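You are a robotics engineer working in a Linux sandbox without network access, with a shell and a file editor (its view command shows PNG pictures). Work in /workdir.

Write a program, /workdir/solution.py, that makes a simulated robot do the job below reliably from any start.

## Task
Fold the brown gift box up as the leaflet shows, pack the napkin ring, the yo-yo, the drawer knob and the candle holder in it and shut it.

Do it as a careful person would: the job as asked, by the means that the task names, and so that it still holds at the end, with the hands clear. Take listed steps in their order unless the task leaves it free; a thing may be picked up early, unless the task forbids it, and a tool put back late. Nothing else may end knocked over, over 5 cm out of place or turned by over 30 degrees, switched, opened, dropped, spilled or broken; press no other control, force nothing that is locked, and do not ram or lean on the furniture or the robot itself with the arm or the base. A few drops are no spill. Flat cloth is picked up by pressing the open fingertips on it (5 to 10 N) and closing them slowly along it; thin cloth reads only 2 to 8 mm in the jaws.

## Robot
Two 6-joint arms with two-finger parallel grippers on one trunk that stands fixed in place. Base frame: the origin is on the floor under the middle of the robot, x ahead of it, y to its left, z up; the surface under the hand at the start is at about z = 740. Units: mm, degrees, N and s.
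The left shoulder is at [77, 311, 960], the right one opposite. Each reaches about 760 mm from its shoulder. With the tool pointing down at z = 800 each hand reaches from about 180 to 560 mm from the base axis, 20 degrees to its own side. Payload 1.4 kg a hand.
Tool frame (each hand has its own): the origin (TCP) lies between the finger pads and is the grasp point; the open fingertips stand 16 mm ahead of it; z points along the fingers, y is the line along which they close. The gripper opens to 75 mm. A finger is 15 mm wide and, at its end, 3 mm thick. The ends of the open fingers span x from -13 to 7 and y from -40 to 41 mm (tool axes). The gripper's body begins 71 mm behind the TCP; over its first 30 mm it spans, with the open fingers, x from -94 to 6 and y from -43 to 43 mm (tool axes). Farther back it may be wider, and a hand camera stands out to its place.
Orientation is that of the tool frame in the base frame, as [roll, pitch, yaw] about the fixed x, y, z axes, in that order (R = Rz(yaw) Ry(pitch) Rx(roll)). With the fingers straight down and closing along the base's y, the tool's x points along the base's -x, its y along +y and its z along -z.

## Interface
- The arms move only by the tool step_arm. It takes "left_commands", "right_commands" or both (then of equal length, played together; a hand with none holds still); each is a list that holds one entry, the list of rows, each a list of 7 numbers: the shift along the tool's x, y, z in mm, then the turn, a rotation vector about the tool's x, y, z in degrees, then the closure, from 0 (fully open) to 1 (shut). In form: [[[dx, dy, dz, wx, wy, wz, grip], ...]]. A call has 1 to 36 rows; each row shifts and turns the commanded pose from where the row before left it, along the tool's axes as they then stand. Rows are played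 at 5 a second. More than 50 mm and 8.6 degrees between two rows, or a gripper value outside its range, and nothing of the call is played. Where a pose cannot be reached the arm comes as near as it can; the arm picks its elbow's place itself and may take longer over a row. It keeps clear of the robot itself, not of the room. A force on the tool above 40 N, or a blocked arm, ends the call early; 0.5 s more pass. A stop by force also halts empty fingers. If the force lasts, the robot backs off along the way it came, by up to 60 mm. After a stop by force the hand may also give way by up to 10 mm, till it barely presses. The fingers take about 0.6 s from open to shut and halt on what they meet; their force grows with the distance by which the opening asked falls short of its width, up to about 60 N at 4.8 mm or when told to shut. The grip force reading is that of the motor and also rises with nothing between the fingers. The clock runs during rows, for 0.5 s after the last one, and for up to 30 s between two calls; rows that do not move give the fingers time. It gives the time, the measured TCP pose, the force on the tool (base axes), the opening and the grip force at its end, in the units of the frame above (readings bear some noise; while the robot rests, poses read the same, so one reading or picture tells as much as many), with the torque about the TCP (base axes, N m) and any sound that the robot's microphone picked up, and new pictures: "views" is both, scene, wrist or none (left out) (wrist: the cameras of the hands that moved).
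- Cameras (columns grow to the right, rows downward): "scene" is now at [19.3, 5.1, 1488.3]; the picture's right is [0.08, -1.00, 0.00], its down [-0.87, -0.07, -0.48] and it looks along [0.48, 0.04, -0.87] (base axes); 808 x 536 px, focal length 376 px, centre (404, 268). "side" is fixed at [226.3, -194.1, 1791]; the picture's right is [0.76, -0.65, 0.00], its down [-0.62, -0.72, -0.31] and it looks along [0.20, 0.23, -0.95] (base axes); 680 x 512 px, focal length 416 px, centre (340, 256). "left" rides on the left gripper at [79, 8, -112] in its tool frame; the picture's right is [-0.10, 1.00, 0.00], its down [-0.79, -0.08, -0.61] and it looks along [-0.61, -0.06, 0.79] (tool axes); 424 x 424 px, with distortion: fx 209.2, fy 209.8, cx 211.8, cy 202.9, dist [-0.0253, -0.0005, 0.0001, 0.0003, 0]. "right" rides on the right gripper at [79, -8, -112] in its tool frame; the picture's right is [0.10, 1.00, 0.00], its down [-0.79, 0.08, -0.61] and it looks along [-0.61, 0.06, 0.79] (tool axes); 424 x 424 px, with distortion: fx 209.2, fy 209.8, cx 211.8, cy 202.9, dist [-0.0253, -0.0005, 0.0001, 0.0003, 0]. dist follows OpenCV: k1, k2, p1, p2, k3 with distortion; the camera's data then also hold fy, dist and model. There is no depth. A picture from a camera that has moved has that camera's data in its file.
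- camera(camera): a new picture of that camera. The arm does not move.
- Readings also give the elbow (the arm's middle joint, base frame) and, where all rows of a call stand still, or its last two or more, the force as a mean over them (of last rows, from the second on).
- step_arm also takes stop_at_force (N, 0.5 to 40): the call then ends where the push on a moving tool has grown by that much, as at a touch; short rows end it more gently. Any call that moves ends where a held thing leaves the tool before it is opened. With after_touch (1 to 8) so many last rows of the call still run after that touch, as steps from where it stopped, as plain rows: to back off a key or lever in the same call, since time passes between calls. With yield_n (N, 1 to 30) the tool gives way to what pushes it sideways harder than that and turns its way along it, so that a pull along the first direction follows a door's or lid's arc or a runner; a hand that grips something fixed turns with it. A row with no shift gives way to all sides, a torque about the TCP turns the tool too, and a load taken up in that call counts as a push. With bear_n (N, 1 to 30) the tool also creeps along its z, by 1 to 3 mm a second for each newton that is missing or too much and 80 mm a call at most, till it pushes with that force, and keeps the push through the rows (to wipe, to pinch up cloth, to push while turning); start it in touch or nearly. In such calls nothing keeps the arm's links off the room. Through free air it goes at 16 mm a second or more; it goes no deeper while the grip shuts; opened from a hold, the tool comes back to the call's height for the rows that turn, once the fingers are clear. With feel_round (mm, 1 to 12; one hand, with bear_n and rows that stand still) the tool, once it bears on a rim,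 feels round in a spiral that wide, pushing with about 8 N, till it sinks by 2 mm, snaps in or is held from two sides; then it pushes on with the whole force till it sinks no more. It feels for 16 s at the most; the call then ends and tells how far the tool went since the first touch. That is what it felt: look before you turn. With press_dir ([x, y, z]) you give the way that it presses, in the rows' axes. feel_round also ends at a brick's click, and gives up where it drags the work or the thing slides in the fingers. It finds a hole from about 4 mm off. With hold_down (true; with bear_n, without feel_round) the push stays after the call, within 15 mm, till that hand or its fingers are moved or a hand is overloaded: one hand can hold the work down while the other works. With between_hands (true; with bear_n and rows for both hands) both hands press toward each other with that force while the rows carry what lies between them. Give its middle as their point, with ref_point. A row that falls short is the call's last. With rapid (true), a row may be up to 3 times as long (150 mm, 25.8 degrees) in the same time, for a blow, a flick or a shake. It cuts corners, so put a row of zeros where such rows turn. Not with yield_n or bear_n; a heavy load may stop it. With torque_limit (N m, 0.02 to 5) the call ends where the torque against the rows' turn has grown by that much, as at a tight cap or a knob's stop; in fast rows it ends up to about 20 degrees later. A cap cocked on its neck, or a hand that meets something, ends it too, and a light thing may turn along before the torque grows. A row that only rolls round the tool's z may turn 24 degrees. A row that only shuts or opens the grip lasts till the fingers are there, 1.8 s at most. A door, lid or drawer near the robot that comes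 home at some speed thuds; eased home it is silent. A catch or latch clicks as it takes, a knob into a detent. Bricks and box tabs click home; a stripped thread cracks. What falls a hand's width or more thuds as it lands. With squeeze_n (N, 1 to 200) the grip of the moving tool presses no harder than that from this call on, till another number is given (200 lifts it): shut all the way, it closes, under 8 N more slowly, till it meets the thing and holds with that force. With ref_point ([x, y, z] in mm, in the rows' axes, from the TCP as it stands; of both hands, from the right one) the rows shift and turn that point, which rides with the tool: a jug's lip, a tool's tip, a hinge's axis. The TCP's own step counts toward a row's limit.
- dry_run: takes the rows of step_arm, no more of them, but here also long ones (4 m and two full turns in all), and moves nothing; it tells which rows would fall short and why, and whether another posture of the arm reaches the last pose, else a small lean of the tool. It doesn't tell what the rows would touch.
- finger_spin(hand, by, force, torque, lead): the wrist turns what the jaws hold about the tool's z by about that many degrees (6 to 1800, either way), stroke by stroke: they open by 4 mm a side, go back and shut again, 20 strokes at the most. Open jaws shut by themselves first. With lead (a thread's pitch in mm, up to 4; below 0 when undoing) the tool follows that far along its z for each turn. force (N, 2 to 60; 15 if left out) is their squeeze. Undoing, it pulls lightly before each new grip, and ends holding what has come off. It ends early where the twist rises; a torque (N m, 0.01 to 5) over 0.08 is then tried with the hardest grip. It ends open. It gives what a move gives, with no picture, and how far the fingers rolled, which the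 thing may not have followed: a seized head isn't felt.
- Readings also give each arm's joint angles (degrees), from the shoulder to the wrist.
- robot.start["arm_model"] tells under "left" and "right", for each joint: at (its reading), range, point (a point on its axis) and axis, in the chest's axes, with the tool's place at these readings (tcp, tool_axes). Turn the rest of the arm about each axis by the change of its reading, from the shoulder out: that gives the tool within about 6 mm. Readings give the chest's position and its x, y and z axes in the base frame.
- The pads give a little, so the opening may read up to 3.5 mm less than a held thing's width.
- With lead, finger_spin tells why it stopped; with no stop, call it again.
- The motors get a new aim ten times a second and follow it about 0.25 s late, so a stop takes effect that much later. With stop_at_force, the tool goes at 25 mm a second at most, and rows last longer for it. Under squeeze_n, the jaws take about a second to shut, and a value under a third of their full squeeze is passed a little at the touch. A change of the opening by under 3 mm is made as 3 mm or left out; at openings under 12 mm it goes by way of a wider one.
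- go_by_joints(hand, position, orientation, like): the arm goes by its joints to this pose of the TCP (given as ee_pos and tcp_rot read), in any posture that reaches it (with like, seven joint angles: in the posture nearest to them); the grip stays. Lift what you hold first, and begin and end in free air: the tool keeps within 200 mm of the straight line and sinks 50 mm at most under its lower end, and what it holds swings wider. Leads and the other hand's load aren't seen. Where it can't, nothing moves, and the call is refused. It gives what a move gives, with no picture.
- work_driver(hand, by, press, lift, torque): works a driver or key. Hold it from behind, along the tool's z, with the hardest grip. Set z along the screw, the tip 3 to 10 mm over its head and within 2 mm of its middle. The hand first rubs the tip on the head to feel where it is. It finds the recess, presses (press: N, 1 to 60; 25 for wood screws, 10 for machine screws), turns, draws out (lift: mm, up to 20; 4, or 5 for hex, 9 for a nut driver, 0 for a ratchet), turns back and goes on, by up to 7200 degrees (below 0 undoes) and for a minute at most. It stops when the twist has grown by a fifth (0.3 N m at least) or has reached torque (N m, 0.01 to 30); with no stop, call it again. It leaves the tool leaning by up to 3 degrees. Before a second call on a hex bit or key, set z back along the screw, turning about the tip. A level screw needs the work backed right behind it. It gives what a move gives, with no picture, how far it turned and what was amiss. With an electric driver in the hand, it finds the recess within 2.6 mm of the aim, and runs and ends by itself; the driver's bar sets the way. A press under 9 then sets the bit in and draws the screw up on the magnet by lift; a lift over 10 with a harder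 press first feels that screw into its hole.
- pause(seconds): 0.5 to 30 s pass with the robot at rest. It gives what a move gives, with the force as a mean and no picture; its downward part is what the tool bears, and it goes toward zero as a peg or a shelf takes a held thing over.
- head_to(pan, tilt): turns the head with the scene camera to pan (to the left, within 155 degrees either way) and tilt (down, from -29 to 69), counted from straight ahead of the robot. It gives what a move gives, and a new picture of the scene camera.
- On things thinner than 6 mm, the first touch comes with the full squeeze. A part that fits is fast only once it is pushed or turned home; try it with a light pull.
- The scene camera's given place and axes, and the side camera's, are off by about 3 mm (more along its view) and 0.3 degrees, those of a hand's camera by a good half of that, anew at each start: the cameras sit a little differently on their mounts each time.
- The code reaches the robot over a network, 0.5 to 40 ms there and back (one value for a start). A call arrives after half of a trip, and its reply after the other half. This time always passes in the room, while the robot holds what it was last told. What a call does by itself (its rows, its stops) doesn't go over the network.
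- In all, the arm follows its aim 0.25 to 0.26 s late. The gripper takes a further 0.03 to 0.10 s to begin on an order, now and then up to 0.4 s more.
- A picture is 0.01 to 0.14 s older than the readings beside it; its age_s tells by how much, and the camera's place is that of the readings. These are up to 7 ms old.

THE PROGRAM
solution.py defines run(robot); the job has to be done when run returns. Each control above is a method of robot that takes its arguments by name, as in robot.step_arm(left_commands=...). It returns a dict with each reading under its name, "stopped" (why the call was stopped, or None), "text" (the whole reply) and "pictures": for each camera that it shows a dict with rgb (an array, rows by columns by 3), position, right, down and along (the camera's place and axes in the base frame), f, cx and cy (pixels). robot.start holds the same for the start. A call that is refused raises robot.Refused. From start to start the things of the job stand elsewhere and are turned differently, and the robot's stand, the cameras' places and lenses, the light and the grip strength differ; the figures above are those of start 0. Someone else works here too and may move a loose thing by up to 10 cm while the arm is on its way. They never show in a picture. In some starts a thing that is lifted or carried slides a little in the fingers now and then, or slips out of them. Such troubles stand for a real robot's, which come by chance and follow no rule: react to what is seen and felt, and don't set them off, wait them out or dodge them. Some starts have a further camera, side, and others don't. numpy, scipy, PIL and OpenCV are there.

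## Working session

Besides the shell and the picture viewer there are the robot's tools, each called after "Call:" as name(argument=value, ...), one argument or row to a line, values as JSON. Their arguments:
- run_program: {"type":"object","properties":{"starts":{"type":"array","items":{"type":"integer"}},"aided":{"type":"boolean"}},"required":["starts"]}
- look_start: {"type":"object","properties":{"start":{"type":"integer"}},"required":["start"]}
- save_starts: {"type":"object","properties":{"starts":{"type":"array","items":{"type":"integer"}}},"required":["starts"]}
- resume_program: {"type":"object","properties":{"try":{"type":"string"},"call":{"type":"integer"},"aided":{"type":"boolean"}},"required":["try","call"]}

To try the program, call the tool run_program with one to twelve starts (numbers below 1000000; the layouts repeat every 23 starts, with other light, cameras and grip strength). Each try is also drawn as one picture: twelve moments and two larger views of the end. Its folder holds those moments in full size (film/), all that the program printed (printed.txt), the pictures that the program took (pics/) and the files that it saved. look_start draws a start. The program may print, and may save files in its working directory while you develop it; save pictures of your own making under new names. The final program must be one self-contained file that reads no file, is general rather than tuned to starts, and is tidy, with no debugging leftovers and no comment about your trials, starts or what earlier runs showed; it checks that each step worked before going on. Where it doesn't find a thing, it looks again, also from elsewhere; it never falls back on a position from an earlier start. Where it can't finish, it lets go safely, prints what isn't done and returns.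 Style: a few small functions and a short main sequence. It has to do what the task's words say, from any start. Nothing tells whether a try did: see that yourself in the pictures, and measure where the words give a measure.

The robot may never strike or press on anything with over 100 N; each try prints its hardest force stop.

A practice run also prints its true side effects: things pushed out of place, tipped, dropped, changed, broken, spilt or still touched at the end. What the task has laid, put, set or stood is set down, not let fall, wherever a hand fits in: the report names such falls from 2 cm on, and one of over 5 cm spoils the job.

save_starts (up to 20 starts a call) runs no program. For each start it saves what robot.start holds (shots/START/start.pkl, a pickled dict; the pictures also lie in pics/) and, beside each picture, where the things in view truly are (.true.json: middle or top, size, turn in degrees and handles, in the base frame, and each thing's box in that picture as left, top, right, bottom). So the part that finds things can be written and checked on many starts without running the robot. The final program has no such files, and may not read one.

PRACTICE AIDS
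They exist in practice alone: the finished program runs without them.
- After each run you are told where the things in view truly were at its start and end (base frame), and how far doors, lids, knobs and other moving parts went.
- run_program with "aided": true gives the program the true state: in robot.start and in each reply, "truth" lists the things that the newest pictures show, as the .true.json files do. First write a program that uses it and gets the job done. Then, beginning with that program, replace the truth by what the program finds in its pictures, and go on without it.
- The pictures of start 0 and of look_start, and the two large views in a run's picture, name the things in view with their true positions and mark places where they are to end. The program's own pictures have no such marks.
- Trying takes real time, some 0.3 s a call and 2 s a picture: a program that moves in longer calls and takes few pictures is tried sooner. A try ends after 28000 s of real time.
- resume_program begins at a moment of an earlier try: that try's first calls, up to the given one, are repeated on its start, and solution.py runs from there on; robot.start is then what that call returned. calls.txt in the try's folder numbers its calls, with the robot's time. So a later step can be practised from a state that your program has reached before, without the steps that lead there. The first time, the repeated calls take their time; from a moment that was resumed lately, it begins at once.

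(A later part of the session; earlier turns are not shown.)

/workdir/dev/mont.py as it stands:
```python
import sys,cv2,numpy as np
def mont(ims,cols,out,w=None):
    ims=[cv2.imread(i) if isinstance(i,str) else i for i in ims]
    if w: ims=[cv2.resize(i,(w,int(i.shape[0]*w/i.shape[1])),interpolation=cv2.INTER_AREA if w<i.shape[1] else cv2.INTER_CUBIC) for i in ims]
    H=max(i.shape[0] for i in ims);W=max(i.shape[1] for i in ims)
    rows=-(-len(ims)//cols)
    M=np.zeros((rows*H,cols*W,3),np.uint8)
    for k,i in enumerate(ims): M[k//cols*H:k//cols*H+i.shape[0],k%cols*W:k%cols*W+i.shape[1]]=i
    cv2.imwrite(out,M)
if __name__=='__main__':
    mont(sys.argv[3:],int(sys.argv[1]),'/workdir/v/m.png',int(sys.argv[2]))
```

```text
truly, parts that move: brown gift box left front ear turns from 90 (shut) to 0 (open) degrees: -0 at the start, -18.3 to 164.9 on the way, 89.6 at the end; brown gift box inner wall turns from 90 (shut) to 0 (open) degrees: -0 at the start, -0 to 110.4 on the way, 93.4 at the end; brown gift box wall top turns from 90 (shut) to 0 (open) degrees: -0 at the start, -0 to 85.7 on the way, 85.7 at the end; brown gift box front wall turns from 90 (shut) to 0 (open) degrees: -0 at the start, -0 to 90.5 on the way, 89.3 at the end; brown gift box left side turns from 90 (shut) to 0 (open) degrees: 0 at the start, -0.1 to 143 on the way, 89 at the end; brown gift box right front ear turns from 90 (shut) to 0 (open) degrees: -0 at the start, -11.1 to 160.5 on the way, 89.6 at the end; brown gift box right side turns from 90 (shut) to 0 (open) degrees: 0 at the start, -0.1 to 139.9 on the way, 89 at the end; brown gift box left back ear turns from 90 (shut) to 0 (open) degrees: 0 at the start, -18.3 to 167.1 on the way, 89.3 at the end
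The box is folded, packed and shut.

start 160: the program ran to its end; ended at 1173 s after 628 calls; force stops 0; side effects: none; picture: runs/167_start160/film.png
truly, at the start (base frame, mm): brown gift box middle [462.0, -42.0, 741.0], turned -94.0 degrees; napkin ring middle [504.0, 182.0, 754.0], turned 20.0 degrees; brown gift box inside top [464.0, -42.0, 743.0], turned -94.0 degrees; yo-yo middle [315.0, 172.0, 754.0], turned 176.0 degrees; drawer knob middle [332.0, -376.0, 753.0], turned 78.0 degrees; candle holder middle [510.0, -264.0, 753.0], turned 33.0 degrees; brown gift box right front ear middle [367.0, -149.0, 741.0], turned to -0.0 degrees (shut 90.0, open 0.0); brown gift box left front ear middle [384.0, 78.0, 741.0], turned to -0.0 degrees (shut 90.0, open 0.0); brown gift box inner wall middle [327.0, -32.0, 741.0], turned to 0.0 degrees (shut 90.0, open 0.0); brown gift box wall top middle [352.0, -34.0, 741.0], turned to -0.0 degrees (shut 90.0, open 0.0); brown gift box front wall middle [378.0, -36.0, 741.0], turned to -0.0 degrees (shut 90.0, open 0.0); brown gift box right side middle [454.0, -156.0, 741.0], turned to 0.0 degrees (shut 90.0, open 0.0); brown gift box left side middle [471.0, 72.0, 741.0], turned to 0.0 degrees (shut 90.0, open 0.0); brown gift box right back ear middle [537.0, -162.0, 741.0], turned to 0.0 degrees (shut 90.0, open 0.0); brown gift box left back ear middle [554.0, 65.0, 741.0], turned to 0.0 degrees (shut 90.0, open 0.0); brown gift box back wall middle [546.0, -49.0, 741.0], turned to -0.0 degrees (shut 90.0, open 0.0)
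truly, at the end (base frame, mm): brown gift box middle [337.0, -3.0, 741.0], turned 180.0 degrees; napkin ring middle [328.0, 14.0, 757.0], turned -38.0 degrees; brown gift box inside top [337.0, -5.0, 743.0], turned 180.0 degrees; yo-yo middle [291.0, -15.0, 757.0], turned -143.0 degrees; drawer knob middle [377.0, 19.0, 756.0], turned 16.0 degrees; candle holder middle [360.0, -23.0, 756.0], turned -12.0 degrees; brown gift box back wall middle [337.0, -66.0, 764.0], turned to 87.2 degrees (shut 90.0, open 0.0); brown gift box right back ear middle [270.0, -61.0, 764.0], turned to 89.3 degrees (shut 90.0, open 0.0); brown gift box wall top middle [337.0, 56.0, 787.0], turned to 86.7 degrees (shut 90.0, open 0.0); brown gift box front wall middle [337.0, 59.0, 764.0], turned to 89.3 degrees (shut 90.0, open 0.0); brown gift box left back ear middle [403.0, -61.0, 764.0], turned to 89.3 degrees (shut 90.0, open 0.0); brown gift box inner wall middle [337.0, 52.0, 765.0], turned to 92.4 degrees (shut 90.0, open 0.0); brown gift box lid flap middle [337.0, 47.0, 768.0], turned to 86.6 degrees (shut 90.0, open 0.0); brown gift box left front ear middle [400.0, 56.0, 764.0], turned to 89.6 degrees (shut 90.0, open 0.0); brown gift box lid middle [337.0, -10.0, 786.0], turned to 92.9 degrees (shut 90.0, open 0.0); brown gift box right lid wing middle [252.0, -7.0, 770.0], turned to 99.4 degrees (shut 90.0, open 0.0)
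truly, parts that move: brown gift box right front ear turns from 90 (shut) to 0 (open) degrees: -0 at the start, -12 to 162.4 on the way, 89.6 at the end; brown gift box left front ear turns from 90 (shut) to 0 (open) degrees: -0 at the start, -17.2 to 163.9 on the way, 89.6 at the end; brown gift box inner wall turns from 90 (shut) to 0 (open) degrees: 0 at the start, 0 to 108.9 on the way, 92.4 at the end; brown gift box wall top turns from 90 (shut) to 0 (open) degrees: -0 at the start, -0.1 to 87.4 on the way, 86.7 at the end; brown gift box front wall turns from 90 (shut) to 0 (open) degrees: -0 at the start, -0 to 90.5 on the way, 89.3 at the end; brown gift box right side turns from 90 (shut) to 0 (open) degrees: 0 at the start, -0.1 to 140.3 on the way, 89.1 at the end; brown gift box left side turns from 90 (shut) to 0 (open) degrees: 0 at the start, -0.1 to 142.6 on the way, 89.1 at the end; brown gift box right back ear turns from 90 (shut) to 0 (open) degrees: 0 at the start, -12 to 167.3 on the way, 89.3 at the end
The box is folded, packed and shut.

start 161: the program ran to its end; ended at 1197 s after 636 calls; force stops 0; side effects: none; picture: runs/167_start161/film.png
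truly, at the start (base frame, mm): brown gift box middle [464.0, 7.0, 741.0], turned -107.0 degrees; napkin ring middle [530.0, 198.0, 754.0], turned 26.0 degrees; brown gift box inside top [465.0, 7.0, 743.0], turned -107.0 degrees; yo-yo middle [494.0, 307.0, 754.0], turned -94.0 degrees; drawer knob middle [302.0, -273.0, 753.0], turned 10.0 degrees; candle holder middle [458.0, -277.0, 753.0], turned 16.0 degrees; brown gift box right front ear middle [347.0, -76.0, 741.0], turned to -0.0 degrees (shut 90.0, open 0.0); brown gift box right side middle [430.0, -102.0, 741.0], turned to 0.0 degrees (shut 90.0, open 0.0); brown gift box inner wall middle [334.0, 47.0, 741.0], turned to 0.0 degrees (shut 90.0, open 0.0); brown gift box wall top middle [359.0, 40.0, 741.0], turned to -0.0 degrees (shut 90.0, open 0.0); brown gift box front wall middle [383.0, 32.0, 741.0], turned to -0.0 degrees (shut 90.0, open 0.0); brown gift box left front ear middle [414.0, 142.0, 741.0], turned to -0.0 degrees (shut 90.0, open 0.0); brown gift box right back ear middle [510.0, -126.0, 741.0], turned to 0.0 degrees (shut 90.0, open 0.0); brown gift box back wall middle [544.0, -18.0, 741.0], turned to -0.0 degrees (shut 90.0, open 0.0); brown gift box left side middle [497.0, 116.0, 741.0], turned to 0.0 degrees (shut 90.0, open 0.0); brown gift box right lid wing middle [592.0, -141.0, 741.0], turned to 0.0 degrees (shut 90.0, open 0.0)
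truly, at the end (base frame, mm): brown gift box middle [334.0, -7.0, 741.0], turned -179.0 degrees; napkin ring middle [323.0, 13.0, 757.0], turned -26.0 degrees; brown gift box inside top [334.0, -9.0, 743.0], turned -179.0 degrees; yo-yo middle [286.0, -16.0, 757.0], turned -51.0 degrees; drawer knob middle [373.0, 15.0, 756.0], turned -50.0 degrees; candle holder middle [355.0, -32.0, 756.0], turned -40.0 degrees; brown gift box back wall middle [335.0, -70.0, 764.0], turned to 87.4 degrees (shut 90.0, open 0.0); brown gift box wall top middle [333.0, 51.0, 786.0], turned to 91.5 degrees (shut 90.0, open 0.0); brown gift box right back ear middle [268.0, -67.0, 764.0], turned to 89.4 degrees (shut 90.0, open 0.0); brown gift box front wall middle [333.0, 55.0, 764.0], turned to 89.3 degrees (shut 90.0, open 0.0); brown gift box right front ear middle [270.0, 50.0, 764.0], turned to 89.6 degrees (shut 90.0, open 0.0); brown gift box inner wall middle [333.0, 48.0, 764.0], turned to 87.6 degrees (shut 90.0, open 0.0); brown gift box left back ear middle [401.0, -65.0, 764.0], turned to 89.4 degrees (shut 90.0, open 0.0); brown gift box lid flap middle [333.0, 43.0, 764.0], turned to 84.8 degrees (shut 90.0, open 0.0); brown gift box left front ear middle [396.0, 52.0, 764.0], turned to 89.6 degrees (shut 90.0, open 0.0); brown gift box lid middle [334.0, -14.0, 784.0], turned to 94.8 degrees (shut 90.0, open 0.0)
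truly, parts that move: brown gift box right front ear turns from 90 (shut) to 0 (open) degrees: -0 at the start, -12.9 to 159.4 on the way, 89.6 at the end; brown gift box right side turns from 90 (shut) to 0 (open) degrees: 0 at the start, -0.1 to 140.6 on the way, 89.6 at the end; brown gift box inner wall turns from 90 (shut) to 0 (open) degrees: 0 at the start, -0.5 to 108.2 on the way, 87.6 at the end; brown gift box wall top turns from 90 (shut) to 0 (open) degrees: -0 at the start, -0.8 to 97.7 on the way, 91.5 at the end; brown gift box front wall turns from 90 (shut) to 0 (open) degrees: -0 at the start, -0 to 90.5 on the way, 89.3 at the end; brown gift box left front ear turns from 90 (shut) to 0 (open) degrees: -0 at the start, -14.6 to 166.7 on the way, 89.6 at the end; brown gift box right back ear turns from 90 (shut) to 0 (open) degrees: 0 at the start, -12.8 to 161.6 on the way, 89.4 at the end; brown gift box back wall turns from 90 (shut) to 0 (open) degrees: -0 at the start, -0.2 to 90.6 on the way, 87.4 at the end
The box is folded, packed and shut.

start 162: the program ran to its end; ended at 1198 s after 657 calls; force stops 0; side effects: none; picture: runs/167_start162/film.png
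truly, at the start (base frame, mm): brown gift box middle [315.0, -69.0, 741.0], turned -80.0 degrees; napkin ring middle [374.0, 238.0, 754.0], turned -19.0 degrees; brown gift box inside top [317.0, -69.0, 743.0], turned -80.0 degrees; yo-yo middle [262.0, 174.0, 754.0], turned 93.0 degrees; drawer knob middle [336.0, -310.0, 753.0], turned 1.0 degrees; candle holder middle [253.0, -388.0, 753.0], turned -74.0 degrees; brown gift box right side middle [335.0, -182.0, 741.0], turned to 0.0 degrees (shut 90.0, open 0.0); brown gift box left side middle [295.0, 43.0, 741.0], turned to 0.0 degrees (shut 90.0, open 0.0); brown gift box left front ear middle [210.0, 28.0, 741.0], turned to -0.0 degrees (shut 90.0, open 0.0); brown gift box right front ear middle [250.0, -197.0, 741.0], turned to -0.0 degrees (shut 90.0, open 0.0); brown gift box right back ear middle [418.0, -167.0, 741.0], turned to 0.0 degrees (shut 90.0, open 0.0); brown gift box left back ear middle [378.0, 57.0, 741.0], turned to 0.0 degrees (shut 90.0, open 0.0); brown gift box front wall middle [232.0, -84.0, 741.0], turned to -0.0 degrees (shut 90.0, open 0.0); brown gift box wall top middle [207.0, -89.0, 741.0], turned to -0.0 degrees (shut 90.0, open 0.0); brown gift box back wall middle [398.0, -55.0, 741.0], turned to -0.0 degrees (shut 90.0, open 0.0); brown gift box inner wall middle [182.0, -93.0, 741.0], turned to 0.0 degrees (shut 90.0, open 0.0)
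truly, at the end (base frame, mm): brown gift box middle [328.0, -7.0, 741.0], turned -179.0 degrees; napkin ring middle [318.0, 8.0, 757.0], turned -74.0 degrees; brown gift box inside top [329.0, -9.0, 743.0], turned -179.0 degrees; yo-yo middle [276.0, -18.0, 757.0], turned 138.0 degrees; drawer knob middle [369.0, 15.0, 756.0], turned -60.0 degrees; candle holder middle [349.0, -33.0, 756.0], turned -128.0 degrees; brown gift box back wall middle [329.0, -70.0, 764.0], turned to 87.1 degrees (shut 90.0, open 0.0); box leaflet middle [650.0, 249.0, 873.0], turned -85.0 degrees; brown gift box wall top middle [328.0, 51.0, 787.0], turned to 82.3 degrees (shut 90.0, open 0.0); brown gift box front wall middle [328.0, 55.0, 764.0], turned to 89.4 degrees (shut 90.0, open 0.0); brown gift box left back ear middle [395.0, -65.0, 764.0], turned to 89.4 degrees (shut 90.0, open 0.0); brown gift box inner wall middle [328.0, 47.0, 765.0], turned to 96.7 degrees (shut 90.0, open 0.0); brown gift box lid flap middle [328.0, 43.0, 770.0], turned to 87.4 degrees (shut 90.0, open 0.0); brown gift box left front ear middle [391.0, 52.0, 765.0], turned to 89.6 degrees (shut 90.0, open 0.0); brown gift box lid middle [329.0, -14.0, 787.0], turned to 91.9 degrees (shut 90.0, open 0.0); brown gift box right lid wing middle [244.0, -12.0, 771.0], turned to 99.7 degrees (shut 90.0, open 0.0)
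truly, parts that move: brown gift box right side turns from 90 (shut) to 0 (open) degrees: 0 at the start, -0.1 to 141.1 on the way, 89 at the end; brown gift box left side turns from 90 (shut) to 0 (open) degrees: 0 at the start, -0.1 to 141.9 on the way, 89 at the end; brown gift box left front ear turns from 90 (shut) to 0 (open) degrees: -0 at the start, -16 to 160.9 on the way, 89.6 at the end; brown gift box right front ear turns from 90 (shut) to 0 (open) degrees: -0 at the start, -13.8 to 161 on the way, 89.6 at the end; brown gift box right back ear turns from 90 (shut) to 0 (open) degrees: 0 at the start, -13.8 to 166 on the way, 89.4 at the end; brown gift box left back ear turns from 90 (shut) to 0 (open) degrees: 0 at the start, -15.9 to 166.6 on the way, 89.4 at the end; brown gift box front wall turns from 90 (shut) to 0 (open) degrees: -0 at the start, -0 to 90.5 on the way, 89.4 at the end; brown gift box wall top turns from 90 (shut) to 0 (open) degrees: -0 at the start, -0.8 to 82.3 on the way, 82.3 at the end
Trouble: a thing is no longer where it was
The box is folded, packed and shut.

start 163: the program ran to its end; ended at 1195 s after 654 calls; force stops 0; side effects: none; picture: runs/167_start163/film.png
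truly, at the start (base frame, mm): brown gift box middle [397.0, -61.0, 741.0], turned -101.0 degrees; napkin ring middle [423.0, 174.0, 754.0], turned -96.0 degrees; brown gift box inside top [399.0, -61.0, 743.0], turned -101.0 degrees; yo-yo middle [515.0, 100.0, 754.0], turned -94.0 degrees; drawer knob middle [543.0, -315.0, 753.0], turned -135.0 degrees; candle holder middle [448.0, -270.0, 753.0], turned 28.0 degrees; brown gift box right side middle [376.0, -173.0, 741.0], turned to 0.0 degrees (shut 90.0, open 0.0); brown gift box right front ear middle [290.0, -156.0, 741.0], turned to -0.0 degrees (shut 90.0, open 0.0); brown gift box right back ear middle [458.0, -189.0, 741.0], turned to 0.0 degrees (shut 90.0, open 0.0); brown gift box front wall middle [314.0, -45.0, 741.0], turned to -0.0 degrees (shut 90.0, open 0.0); brown gift box wall top middle [289.0, -40.0, 741.0], turned to -0.0 degrees (shut 90.0, open 0.0); brown gift box back wall middle [480.0, -77.0, 741.0], turned to -0.0 degrees (shut 90.0, open 0.0); brown gift box inner wall middle [264.0, -35.0, 741.0], turned to 0.0 degrees (shut 90.0, open 0.0); brown gift box right lid wing middle [540.0, -194.0, 741.0], turned to 0.0 degrees (shut 90.0, open 0.0); brown gift box lid middle [558.0, -92.0, 741.0], turned to -0.0 degrees (shut 90.0, open 0.0); brown gift box left side middle [419.0, 51.0, 741.0], turned to 0.0 degrees (shut 90.0, open 0.0)
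truly, at the end (base frame, mm): brown gift box middle [341.0, -6.0, 741.0], turned -180.0 degrees; napkin ring middle [328.0, 7.0, 757.0], turned -153.0 degrees; brown gift box inside top [341.0, -8.0, 743.0], turned -180.0 degrees; yo-yo middle [292.0, -23.0, 757.0], turned -26.0 degrees; drawer knob middle [384.0, 7.0, 756.0], turned 146.0 degrees; candle holder middle [361.0, -33.0, 756.0], turned -15.0 degrees; brown gift box wall top middle [341.0, 52.0, 786.0], turned to 91.1 degrees (shut 90.0, open 0.0); brown gift box back wall middle [341.0, -69.0, 764.0], turned to 87.3 degrees (shut 90.0, open 0.0); brown gift box front wall middle [341.0, 55.0, 764.0], turned to 89.3 degrees (shut 90.0, open 0.0); brown gift box right front ear middle [278.0, 52.0, 764.0], turned to 89.6 degrees (shut 90.0, open 0.0); brown gift box inner wall middle [341.0, 48.0, 764.0], turned to 88.0 degrees (shut 90.0, open 0.0); brown gift box lid flap middle [341.0, 44.0, 766.0], turned to 86.0 degrees (shut 90.0, open 0.0); brown gift box left front ear middle [404.0, 52.0, 764.0], turned to 89.6 degrees (shut 90.0, open 0.0); brown gift box left back ear middle [407.0, -65.0, 764.0], turned to 89.3 degrees (shut 90.0, open 0.0); brown gift box lid middle [341.0, -14.0, 786.0], turned to 93.6 degrees (shut 90.0, open 0.0); brown gift box right lid wing middle [258.0, -11.0, 769.0], turned to 102.5 degrees (shut 90.0, open 0.0)
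truly, parts that move: brown gift box right side turns from 90 (shut) to 0 (open) degrees: 0 at the start, -0.1 to 139 on the way, 89.3 at the end; brown gift box right front ear turns from 90 (shut) to 0 (open) degrees: -0 at the start, -9.3 to 159.9 on the way, 89.6 at the end; brown gift box right back ear turns from 90 (shut) to 0 (open) degrees: 0 at the start, -9.3 to 166.4 on the way, 89.4 at the end; brown gift box front wall turns from 90 (shut) to 0 (open) degrees: -0 at the start, -0 to 90.5 on the way, 89.3 at the end; brown gift box wall top turns from 90 (shut) to 0 (open) degrees: -0 at the start, -0.1 to 97.8 on the way, 91.1 at the end; brown gift box back wall turns from 90 (shut) to 0 (open) degrees: -0 at the start, -0.3 to 90.6 on the way, 87.3 at the end; brown gift box inner wall turns from 90 (shut) to 0 (open) degrees: 0 at the start, 0 to 108 on the way, 88 at the end; brown gift box right lid wing turns from 90 (shut) to 0 (open) degrees: 0 at the start, 0 to 172 on the way, 102.5 at the end
The box is folded, packed and shut.

start 164: the program ran to its end; ended at 1196 s after 645 calls; force stops 0; side effects: none; picture: runs/167_start164/film.png
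truly, at the start (base frame, mm): brown gift box middle [391.0, -45.0, 741.0], turned -92.0 degrees; napkin ring middle [543.0, 216.0, 754.0], turned -150.0 degrees; brown gift box inside top [393.0, -45.0, 743.0], turned -92.0 degrees; yo-yo middle [321.0, 174.0, 754.0], turned -76.0 degrees; drawer knob middle [587.0, -268.0, 753.0], turned -73.0 degrees; candle holder middle [376.0, -261.0, 753.0], turned 103.0 degrees; brown gift box right front ear middle [301.0, -157.0, 741.0], turned to -0.0 degrees (shut 90.0, open 0.0); brown gift box left front ear middle [308.0, 71.0, 741.0], turned to -0.0 degrees (shut 90.0, open 0.0); brown gift box right side middle [388.0, -159.0, 741.0], turned to 0.0 degrees (shut 90.0, open 0.0); brown gift box wall top middle [281.0, -42.0, 741.0], turned to -0.0 degrees (shut 90.0, open 0.0); brown gift box front wall middle [307.0, -43.0, 741.0], turned to -0.0 degrees (shut 90.0, open 0.0); brown gift box inner wall middle [256.0, -42.0, 741.0], turned to -0.0 degrees (shut 90.0, open 0.0); brown gift box left side middle [394.0, 69.0, 741.0], turned to 0.0 degrees (shut 90.0, open 0.0); brown gift box right back ear middle [472.0, -161.0, 741.0], turned to 0.0 degrees (shut 90.0, open 0.0); brown gift box left back ear middle [478.0, 66.0, 741.0], turned to 0.0 degrees (shut 90.0, open 0.0); brown gift box back wall middle [476.0, -48.0, 741.0], turned to -0.0 degrees (shut 90.0, open 0.0)
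truly, at the end (base frame, mm): brown gift box middle [347.0, -6.0, 741.0], turned -179.0 degrees; napkin ring middle [331.0, 13.0, 757.0], turned 164.0 degrees; brown gift box inside top [347.0, -8.0, 743.0], turned -179.0 degrees; yo-yo middle [296.0, -18.0, 757.0], turned -33.0 degrees; drawer knob middle [388.0, 13.0, 756.0], turned -121.0 degrees; candle holder middle [368.0, -30.0, 756.0], turned 54.0 degrees; brown gift box wall top middle [346.0, 53.0, 787.0], turned to 82.7 degrees (shut 90.0, open 0.0); brown gift box back wall middle [348.0, -69.0, 764.0], turned to 87.2 degrees (shut 90.0, open 0.0); brown gift box right back ear middle [281.0, -66.0, 764.0], turned to 89.3 degrees (shut 90.0, open 0.0); brown gift box front wall middle [346.0, 56.0, 764.0], turned to 89.4 degrees (shut 90.0, open 0.0); brown gift box right front ear middle [283.0, 51.0, 764.0], turned to 89.6 degrees (shut 90.0, open 0.0); brown gift box inner wall middle [346.0, 49.0, 765.0], turned to 96.3 degrees (shut 90.0, open 0.0); brown gift box lid flap middle [346.0, 44.0, 769.0], turned to 87.0 degrees (shut 90.0, open 0.0); brown gift box left front ear middle [409.0, 53.0, 764.0], turned to 89.6 degrees (shut 90.0, open 0.0); brown gift box left back ear middle [414.0, -63.0, 764.0], turned to 89.3 degrees (shut 90.0, open 0.0); box leaflet middle [703.0, 301.0, 873.0], turned -86.0 degrees
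truly, parts that move: brown gift box right front ear turns from 90 (shut) to 0 (open) degrees: -0 at the start, -10.2 to 161.4 on the way, 89.6 at the end; brown gift box left front ear turns from 90 (shut) to 0 (open) degrees: -0 at the start, -17.9 to 164.7 on the way, 89.6 at the end; brown gift box right side turns from 90 (shut) to 0 (open) degrees: 0 at the start, -0.1 to 139.5 on the way, 89.1 at the end; brown gift box wall top turns from 90 (shut) to 0 (open) degrees: -0 at the start, -0.5 to 82.7 on the way, 82.7 at the end; brown gift box front wall turns from 90 (shut) to 0 (open) degrees: -0 at the start, -0 to 90.6 on the way, 89.4 at the end; brown gift box inner wall turns from 90 (shut) to 0 (open) degrees: -0 at the start, -0.3 to 109.8 on the way, 96.3 at the end; brown gift box left side turns from 90 (shut) to 0 (open) degrees: 0 at the start, -0.1 to 142.7 on the way, 89.1 at the end; brown gift box right back ear turns from 90 (shut) to 0 (open) degrees: 0 at the start, -10.2 to 167.2 on the way, 89.3 at the end
Trouble: a thing is no longer where it was
The box is folded, packed and shut.

start 165: the program ran to its end; ended at 1200 s after 651 calls; force stops 0; side effects: none; picture: runs/167_start165/film.png
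truly, at the start (base frame, mm): brown gift box middle [392.0, -94.0, 741.0], turned -83.0 degrees; napkin ring middle [282.0, 159.0, 754.0], turned 81.0 degrees; brown gift box inside top [394.0, -94.0, 743.0], turned -83.0 degrees; yo-yo middle [441.0, 161.0, 754.0], turned 50.0 degrees; drawer knob middle [285.0, -317.0, 753.0], turned 143.0 degrees; candle holder middle [534.0, -308.0, 753.0], turned -82.0 degrees; brown gift box left front ear middle [292.0, 8.0, 741.0], turned to -0.0 degrees (shut 90.0, open 0.0); brown gift box left side middle [378.0, 19.0, 741.0], turned to 0.0 degrees (shut 90.0, open 0.0); brown gift box wall top middle [283.0, -108.0, 741.0], turned to -0.0 degrees (shut 90.0, open 0.0); brown gift box front wall middle [308.0, -104.0, 741.0], turned to -0.0 degrees (shut 90.0, open 0.0); brown gift box inner wall middle [258.0, -111.0, 741.0], turned to 0.0 degrees (shut 90.0, open 0.0); brown gift box left back ear middle [461.0, 30.0, 741.0], turned to 0.0 degrees (shut 90.0, open 0.0); brown gift box right front ear middle [320.0, -218.0, 741.0], turned to -0.0 degrees (shut 90.0, open 0.0); brown gift box right side middle [407.0, -207.0, 741.0], turned to 0.0 degrees (shut 90.0, open 0.0); brown gift box back wall middle [476.0, -83.0, 741.0], turned to -0.0 degrees (shut 90.0, open 0.0); brown gift box left lid wing middle [544.0, 30.0, 741.0], turned to 0.0 degrees (shut 90.0, open 0.0)
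truly, at the end (base frame, mm): brown gift box middle [344.0, -7.0, 741.0], turned -180.0 degrees; napkin ring middle [329.0, 11.0, 757.0], turned 27.0 degrees; brown gift box inside top [344.0, -8.0, 743.0], turned -180.0 degrees; yo-yo middle [287.0, -15.0, 757.0], turned 96.0 degrees; drawer knob middle [386.0, 10.0, 756.0], turned 83.0 degrees; candle holder middle [365.0, -31.0, 756.0], turned -130.0 degrees; brown gift box wall top middle [343.0, 52.0, 787.0], turned to 90.5 degrees (shut 90.0, open 0.0); brown gift box back wall middle [344.0, -69.0, 764.0], turned to 87.3 degrees (shut 90.0, open 0.0); brown gift box right back ear middle [277.0, -65.0, 764.0], turned to 89.4 degrees (shut 90.0, open 0.0); brown gift box front wall middle [343.0, 55.0, 764.0], turned to 89.3 degrees (shut 90.0, open 0.0); brown gift box right front ear middle [280.0, 52.0, 764.0], turned to 89.6 degrees (shut 90.0, open 0.0); box leaflet middle [679.0, 343.0, 873.0], turned -76.0 degrees; brown gift box inner wall middle [343.0, 48.0, 764.0], turned to 88.6 degrees (shut 90.0, open 0.0); brown gift box lid flap middle [343.0, 44.0, 766.0], turned to 85.6 degrees (shut 90.0, open 0.0); brown gift box left back ear middle [410.0, -65.0, 764.0], turned to 89.4 degrees (shut 90.0, open 0.0); brown gift box left front ear middle [407.0, 52.0, 764.0], turned to 89.6 degrees (shut 90.0, open 0.0)
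truly, parts that move: brown gift box left front ear turns from 90 (shut) to 0 (open) degrees: -0 at the start, -15.6 to 164.1 on the way, 89.6 at the end; brown gift box left side turns from 90 (shut) to 0 (open) degrees: 0 at the start, -0.1 to 141.8 on the way, 89.4 at the end; brown gift box wall top turns from 90 (shut) to 0 (open) degrees: -0 at the start, -0 to 97.7 on the way, 90.5 at the end; brown gift box front wall turns from 90 (shut) to 0 (open) degrees: -0 at the start, -0 to 90.5 on the way, 89.3 at the end; brown gift box inner wall turns from 90 (shut) to 0 (open) degrees: 0 at the start, 0 to 108 on the way, 88.6 at the end; brown gift box left back ear turns from 90 (shut) to 0 (open) degrees: 0 at the start, -15.6 to 168.9 on the way, 89.4 at the end; brown gift box right front ear turns from 90 (shut) to 0 (open) degrees: -0 at the start, -9.2 to 161.1 on the way, 89.6 at the end; brown gift box right side turns from 90 (shut) to 0 (open) degrees: 0 at the start, -0.1 to 139 on the way, 89.4 at the end
The box is folded, packed and shut.

start 168: the program ran to its end; ended at 1196 s after 641 calls; force stops 0; side effects: none; picture: runs/167_start168/film.png
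truly, at the start (base frame, mm): brown gift box middle [462.0, -139.0, 741.0], turned -79.0 degrees; napkin ring middle [344.0, 166.0, 754.0], turned 171.0 degrees; brown gift box inside top [463.0, -139.0, 743.0], turned -79.0 degrees; yo-yo middle [488.0, 110.0, 754.0], turned -29.0 degrees; drawer knob middle [591.0, -323.0, 753.0], turned 5.0 degrees; candle holder middle [499.0, -349.0, 753.0], turned -103.0 degrees; brown gift box left front ear middle [354.0, -45.0, 741.0], turned to -0.0 degrees (shut 90.0, open 0.0); brown gift box left side middle [439.0, -28.0, 741.0], turned to 0.0 degrees (shut 90.0, open 0.0); brown gift box inner wall middle [329.0, -166.0, 741.0], turned to 0.0 degrees (shut 90.0, open 0.0); brown gift box wall top middle [354.0, -161.0, 741.0], turned to -0.0 degrees (shut 90.0, open 0.0); brown gift box front wall middle [379.0, -156.0, 741.0], turned to -0.0 degrees (shut 90.0, open 0.0); brown gift box left back ear middle [521.0, -11.0, 741.0], turned to 0.0 degrees (shut 90.0, open 0.0); brown gift box right front ear middle [399.0, -268.0, 741.0], turned to -0.0 degrees (shut 90.0, open 0.0); brown gift box back wall middle [544.0, -123.0, 741.0], turned to -0.0 degrees (shut 90.0, open 0.0); brown gift box left lid wing middle [604.0, -5.0, 741.0], turned to 0.0 degrees (shut 90.0, open 0.0); brown gift box right side middle [484.0, -251.0, 741.0], turned to 0.0 degrees (shut 90.0, open 0.0)
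truly, at the end (base frame, mm): brown gift box middle [338.0, -8.0, 741.0], turned -177.0 degrees; napkin ring middle [321.0, 7.0, 757.0], turned 119.0 degrees; brown gift box inside top [338.0, -10.0, 743.0], turned -177.0 degrees; yo-yo middle [288.0, -26.0, 757.0], turned 19.0 degrees; drawer knob middle [379.0, 12.0, 756.0], turned -79.0 degrees; candle holder middle [360.0, -32.0, 756.0], turned -148.0 degrees; brown gift box back wall middle [341.0, -71.0, 764.0], turned to 87.3 degrees (shut 90.0, open 0.0); brown gift box right back ear middle [274.0, -70.0, 764.0], turned to 89.3 degrees (shut 90.0, open 0.0); brown gift box wall top middle [334.0, 50.0, 787.0], turned to 89.1 degrees (shut 90.0, open 0.0); brown gift box front wall middle [334.0, 53.0, 764.0], turned to 89.3 degrees (shut 90.0, open 0.0); brown gift box right front ear middle [271.0, 46.0, 764.0], turned to 89.6 degrees (shut 90.0, open 0.0); brown gift box inner wall middle [335.0, 46.0, 764.0], turned to 90.0 degrees (shut 90.0, open 0.0); brown gift box left back ear middle [407.0, -63.0, 764.0], turned to 89.3 degrees (shut 90.0, open 0.0); brown gift box lid flap middle [335.0, 42.0, 767.0], turned to 86.0 degrees (shut 90.0, open 0.0); brown gift box left front ear middle [398.0, 53.0, 764.0], turned to 89.6 degrees (shut 90.0, open 0.0); brown gift box lid middle [338.0, -16.0, 786.0], turned to 93.6 degrees (shut 90.0, open 0.0)
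truly, parts that move: brown gift box left front ear turns from 90 (shut) to 0 (open) degrees: -0 at the start, -16.7 to 163.3 on the way, 89.6 at the end; brown gift box left side turns from 90 (shut) to 0 (open) degrees: 0 at the start, -0.1 to 142.2 on the way, 89.3 at the end; brown gift box inner wall turns from 90 (shut) to 0 (open) degrees: 0 at the start, 0 to 110.7 on the way, 90 at the end; brown gift box wall top turns from 90 (shut) to 0 (open) degrees: -0 at the start, -0 to 97 on the way, 89.1 at the end; brown gift box front wall turns from 90 (shut) to 0 (open) degrees: -0 at the start, -0 to 90.6 on the way, 89.3 at the end; brown gift box left back ear turns from 90 (shut) to 0 (open) degrees: 0 at the start, -16.6 to 169.9 on the way, 89.3 at the end; brown gift box right front ear turns from 90 (shut) to 0 (open) degrees: -0 at the start, -13 to 163.6 on the way, 89.6 at the end; brown gift box back wall turns from 90 (shut) to 0 (open) degrees: -0 at the start, -0.2 to 90.6 on the way, 87.3 at the end
The box is folded, packed and shut.

start 197: the program ran to its end; ended at 1394 s after 730 calls; force stops 0; side effects: none; picture: runs/167_start197/film.png
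truly, at the start (base frame, mm): brown gift box middle [426.0, -241.0, 741.0], turned 86.0 degrees; napkin ring middle [550.0, -31.0, 754.0], turned 88.0 degrees; brown gift box inside top [425.0, -241.0, 743.0], turned 86.0 degrees; yo-yo middle [536.0, 98.0, 754.0], turned 177.0 degrees; drawer knob middle [673.0, -316.0, 753.0], turned 163.0 degrees; candle holder middle [380.0, -447.0, 753.0], turned -84.0 degrees; brown gift box left lid wing middle [253.0, -332.0, 741.0], turned to 0.0 degrees (shut 90.0, open 0.0); brown gift box left back ear middle [334.0, -348.0, 741.0], turned to 0.0 degrees (shut 90.0, open 0.0); brown gift box lid middle [264.0, -229.0, 741.0], turned to -0.0 degrees (shut 90.0, open 0.0); brown gift box back wall middle [342.0, -235.0, 741.0], turned to -0.0 degrees (shut 90.0, open 0.0); brown gift box left side middle [418.0, -355.0, 741.0], turned to 0.0 degrees (shut 90.0, open 0.0); brown gift box lid flap middle [189.0, -223.0, 741.0], turned to -0.0 degrees (shut 90.0, open 0.0); brown gift box right lid wing middle [269.0, -125.0, 741.0], turned to 0.0 degrees (shut 90.0, open 0.0); brown gift box right back ear middle [352.0, -121.0, 741.0], turned to 0.0 degrees (shut 90.0, open 0.0); brown gift box left front ear middle [504.0, -361.0, 741.0], turned to -0.0 degrees (shut 90.0, open 0.0); brown gift box front wall middle [510.0, -247.0, 741.0], turned to -0.0 degrees (shut 90.0, open 0.0)
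truly, at the end (base frame, mm): brown gift box middle [337.0, -8.0, 741.0], turned -178.0 degrees; napkin ring middle [325.0, 8.0, 757.0], turned 66.0 degrees; brown gift box inside top [337.0, -10.0, 743.0], turned -178.0 degrees; yo-yo middle [285.0, -19.0, 757.0], turned -113.0 degrees; drawer knob middle [378.0, 17.0, 756.0], turned 56.0 degrees; brown gift box back wall middle [339.0, -71.0, 764.0], turned to 87.2 degrees (shut 90.0, open 0.0); brown gift box right back ear middle [272.0, -68.0, 764.0], turned to 89.3 degrees (shut 90.0, open 0.0); brown gift box wall top middle [335.0, 50.0, 787.0], turned to 88.3 degrees (shut 90.0, open 0.0); brown gift box left back ear middle [405.0, -65.0, 764.0], turned to 89.3 degrees (shut 90.0, open 0.0); brown gift box front wall middle [335.0, 54.0, 764.0], turned to 89.3 degrees (shut 90.0, open 0.0); brown gift box right front ear middle [272.0, 49.0, 764.0], turned to 89.6 degrees (shut 90.0, open 0.0); brown gift box inner wall middle [335.0, 47.0, 765.0], turned to 90.8 degrees (shut 90.0, open 0.0); brown gift box lid flap middle [336.0, 42.0, 769.0], turned to 86.8 degrees (shut 90.0, open 0.0); brown gift box left front ear middle [399.0, 52.0, 764.0], turned to 89.6 degrees (shut 90.0, open 0.0); brown gift box lid middle [337.0, -15.0, 787.0], turned to 92.7 degrees (shut 90.0, open 0.0); brown gift box right lid wing middle [252.0, -15.0, 770.0], turned to 98.2 degrees (shut 90.0, open 0.0)
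truly, parts that move: brown gift box left lid wing turns from 90 (shut) to 0 (open) degrees: 0 at the start, 0 to 172 on the way, 102.4 at the end; brown gift box left back ear turns from 90 (shut) to 0 (open) degrees: 0 at the start, -17.3 to 166.3 on the way, 89.3 at the end; brown gift box lid turns from 90 (shut) to 0 (open) degrees: -0 at the start, -0.8 to 92.7 on the way, 92.7 at the end; brown gift box back wall turns from 90 (shut) to 0 (open) degrees: -0 at the start, -0.3 to 90.6 on the way, 87.2 at the end; brown gift box left side turns from 90 (shut) to 0 (open) degrees: 0 at the start, -0.1 to 142.5 on the way, 89.1 at the end; brown gift box lid flap turns from 90 (shut) to 0 (open) degrees: -0 at the start, -0 to 106.5 on the way, 86.8 at the end; brown gift box right lid wing turns from 90 (shut) to 0 (open) degrees: 0 at the start, 0 to 172 on the way, 98.2 at the end; brown gift box right back ear turns from 90 (shut) to 0 (open) degrees: 0 at the start, -5.5 to 164.1 on the way, 89.3 at the end
Trouble: a thing is no longer where it was
The box is folded, packed and shut.

start 220: the program ran to its end; ended at 1444 s after 765 calls; force stops 0; side effects: none; picture: runs/167_start220/film.png
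truly, at the start (base frame, mm): brown gift box middle [426.0, -241.0, 741.0], turned 86.0 degrees; napkin ring middle [550.0, -31.0, 754.0], turned 88.0 degrees; brown gift box inside top [425.0, -241.0, 743.0], turned 86.0 degrees; yo-yo middle [536.0, 98.0, 754.0], turned 177.0 degrees; drawer knob middle [673.0, -316.0, 753.0], turned 163.0 degrees; candle holder middle [380.0, -447.0, 753.0], turned -84.0 degrees; brown gift box left back ear middle [334.0, -348.0, 741.0], turned to 0.0 degrees (shut 90.0, open 0.0); brown gift box left lid wing middle [253.0, -332.0, 741.0], turned to 0.0 degrees (shut 90.0, open 0.0); brown gift box left side middle [418.0, -355.0, 741.0], turned to 0.0 degrees (shut 90.0, open 0.0); brown gift box back wall middle [342.0, -235.0, 741.0], turned to -0.0 degrees (shut 90.0, open 0.0); brown gift box lid middle [264.0, -229.0, 741.0], turned to -0.0 degrees (shut 90.0, open 0.0); brown gift box lid flap middle [189.0, -223.0, 741.0], turned to -0.0 degrees (shut 90.0, open 0.0); brown gift box left front ear middle [504.0, -361.0, 741.0], turned to -0.0 degrees (shut 90.0, open 0.0); brown gift box front wall middle [510.0, -247.0, 741.0], turned to -0.0 degrees (shut 90.0, open 0.0); brown gift box right lid wing middle [269.0, -125.0, 741.0], turned to 0.0 degrees (shut 90.0, open 0.0); brown gift box right back ear middle [352.0, -121.0, 741.0], turned to 0.0 degrees (shut 90.0, open 0.0)
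truly, at the end (base frame, mm): brown gift box middle [337.0, -11.0, 741.0], turned -180.0 degrees; napkin ring middle [321.0, 6.0, 757.0], turned 66.0 degrees; brown gift box inside top [337.0, -13.0, 743.0], turned -180.0 degrees; yo-yo middle [286.0, -28.0, 757.0], turned -117.0 degrees; drawer knob middle [378.0, 8.0, 756.0], turned 54.0 degrees; candle holder middle [357.0, -39.0, 756.0], turned -128.0 degrees; brown gift box back wall middle [337.0, -74.0, 764.0], turned to 87.3 degrees (shut 90.0, open 0.0); brown gift box right back ear middle [271.0, -70.0, 764.0], turned to 89.3 degrees (shut 90.0, open 0.0); brown gift box wall top middle [337.0, 47.0, 787.0], turned to 89.9 degrees (shut 90.0, open 0.0); brown gift box left back ear middle [403.0, -70.0, 764.0], turned to 89.3 degrees (shut 90.0, open 0.0); brown gift box front wall middle [337.0, 51.0, 764.0], turned to 89.3 degrees (shut 90.0, open 0.0); brown gift box right front ear middle [273.0, 47.0, 764.0], turned to 89.6 degrees (shut 90.0, open 0.0); brown gift box inner wall middle [337.0, 43.0, 764.0], turned to 89.2 degrees (shut 90.0, open 0.0); brown gift box lid flap middle [337.0, 39.0, 766.0], turned to 85.9 degrees (shut 90.0, open 0.0); brown gift box left front ear middle [400.0, 47.0, 764.0], turned to 89.6 degrees (shut 90.0, open 0.0); brown gift box lid middle [337.0, -18.0, 786.0], turned to 93.6 degrees (shut 90.0, open 0.0)
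truly, parts that move: brown gift box left back ear turns from 90 (shut) to 0 (open) degrees: 0 at the start, -17.9 to 163.3 on the way, 89.3 at the end; brown gift box left lid wing turns from 90 (shut) to 0 (open) degrees: 0 at the start, 0 to 172 on the way, 102 at the end; brown gift box left side turns from 90 (shut) to 0 (open) degrees: 0 at the start, -0.1 to 142.8 on the way, 89.3 at the end; brown gift box back wall turns from 90 (shut) to 0 (open) degrees: -0 at the start, -0.1 to 90.6 on the way, 87.3 at the end; brown gift box lid turns from 90 (shut) to 0 (open) degrees: -0 at the start, -0.7 to 93.6 on the way, 93.6 at the end; brown gift box lid flap turns from 90 (shut) to 0 (open) degrees: -0 at the start, -0 to 101.8 on the way, 85.9 at the end; brown gift box left front ear turns from 90 (shut) to 0 (open) degrees: -0 at the start, -17.9 to 161.5 on the way, 89.6 at the end; brown gift box front wall turns from 90 (shut) to 0 (open) degrees: -0 at the start, -0.1 to 90.6 on the way, 89.3 at the end
Trouble: an arm was stopped
Trouble: an arm was stopped
Trouble: a thing is no longer where it was
The box is folded, packed and shut.
```

```bash
cd /workdir && cat dev/ends.py dev/stops.py; python3 dev/ends.py 167; ls runs/167_start197 runs/167_start197/pics | head -120
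```

```text
import sys,glob,cv2,numpy as np,json
sys.path.insert(0,'/workdir/dev')
from mont import mont
ims=[]
for d in sorted(glob.glob(f'/workdir/runs/{sys.argv[1]}_*')):
    fs=sorted(glob.glob(d+'/pics/*_scene.png'), key=lambda f:int(f.split('/')[-1].split('_')[0]))
    pair=[]
    for f in fs[-2:]:
        c=json.load(open(f[:-4]+'.json')); c=c.get('camera',c)
        v=(np.array([340,-25,760])-c['position'])@np.c_[c['right'],c['down'],c['along']]
        u=(v[:2]/v[2]*c['f']+(c['cx'],c['cy'])).astype(int)
        im=cv2.imread(f)[u[1]-58:u[1]+58,u[0]-(58 if not pair else 58):u[0]+(58 if not pair else 34)]
        pair.append(cv2.resize(im,None,fx=1.8,fy=1.8,interpolation=cv2.INTER_CUBIC))
    im=np.hstack(pair); cv2.putText(im,d.split('start')[-1],(3,16),0,.55,(0,0,255),2); ims.append(im)
mont(ims,4,'/workdir/v/m.png')
import glob,cv2,sys,numpy as np
sys.path.insert(0,'/workdir/dev')
from mont import mont
ims=[]
for d in sorted(glob.glob(f'/workdir/runs/{sys.argv[1]}_*')):
    L=[l.split() for l in open(d+'/calls.txt') if l[0].isdigit()]
    cams=[int(l[0]) for l in L if l[-1] in ('camera','head_to')]
    allp=[f for f in sorted(glob.glob(d+'/pics/*.png'), key=lambda f:int(f.split('/')[-1].split('_')[0]))][-len(cams):]
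    sc=[(c,f) for c,f in zip(cams,allp) if 'scene' in f]
    done=set()
    for c in [int(l[0]) for l in L if l[-1]=='go_by_joints']:
        i=min(k for k in range(len(sc)) if sc[k][0]>c)
        if i in done: continue
        done.add(i)
        for k in (i-1,i):
            im=cv2.imread(sc[k][1])[110:400,130:700]; cv2.putText(im,f"{d.split('start')[-1]} call {sc[k][0]}",(3,20),0,.7,(0,0,255),2); ims.append(cv2.resize(im,None,fx=.66,fy=.66,interpolation=cv2.INTER_AREA))
mont(ims,4,'/workdir/v/m.png')
runs/167_start197:
calls.txt
film
film.png
pics
printed.txt
solution.py

runs/167_start197/pics:
000_left.json
000_left.png
000_right.json
000_right.png
000_scene.json
000_scene.png
000_side.json
000_side.png
001_scene.json
001_scene.png
004_scene.json
004_scene.png
006_left.json
006_left.png
009_left.json
009_left.png
011_left.json
011_left.png
014_left.json
014_left.png
016_scene.json
016_scene.png
018_right.json
018_right.png
021_right.json
021_right.png
023_right.json
023_right.png
026_right.json
026_right.png
028_scene.json
028_scene.png
033_right.json
033_right.png
044_right.json
044_right.png
067_scene.json
067_scene.png
072_left.json
072_left.png
083_left.json
083_left.png
105_scene.json
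105_scene.png
109_left.json
109_left.png
120_left.json
120_left.png
141_scene.json
141_scene.png
163_scene.json
163_scene.png
185_scene.json
185_scene.png
206_scene.json
206_scene.png
227_scene.json
227_scene.png
248_scene.json
248_scene.png
250_left.json
250_left.png
252_left.json
252_left.png
254_left.json
254_left.png
256_left.json
256_left.png
258_scene.json
258_scene.png
260_right.json
260_right.png
262_right.json
262_right.png
264_right.json
264_right.png
266_right.json
266_right.png
268_scene.json
268_scene.png
285_scene.json
285_scene.png
302_scene.json
302_scene.png
336_scene.json
336_scene.png
368_scene.json
368_scene.png
389_scene.json
389_scene.png
410_scene.json
410_scene.png
422_scene.json
422_scene.png
433_scene.json
433_scene.png
445_scene.json
445_scene.png
491_scene.json
491_scene.png
502_scene.json
502_scene.png
552_scene.json
552_scene.png
590_scene.json
590_scene.png
602_scene.json
602_scene.png
632_scene.json
632_scene.png
636_left.json
```

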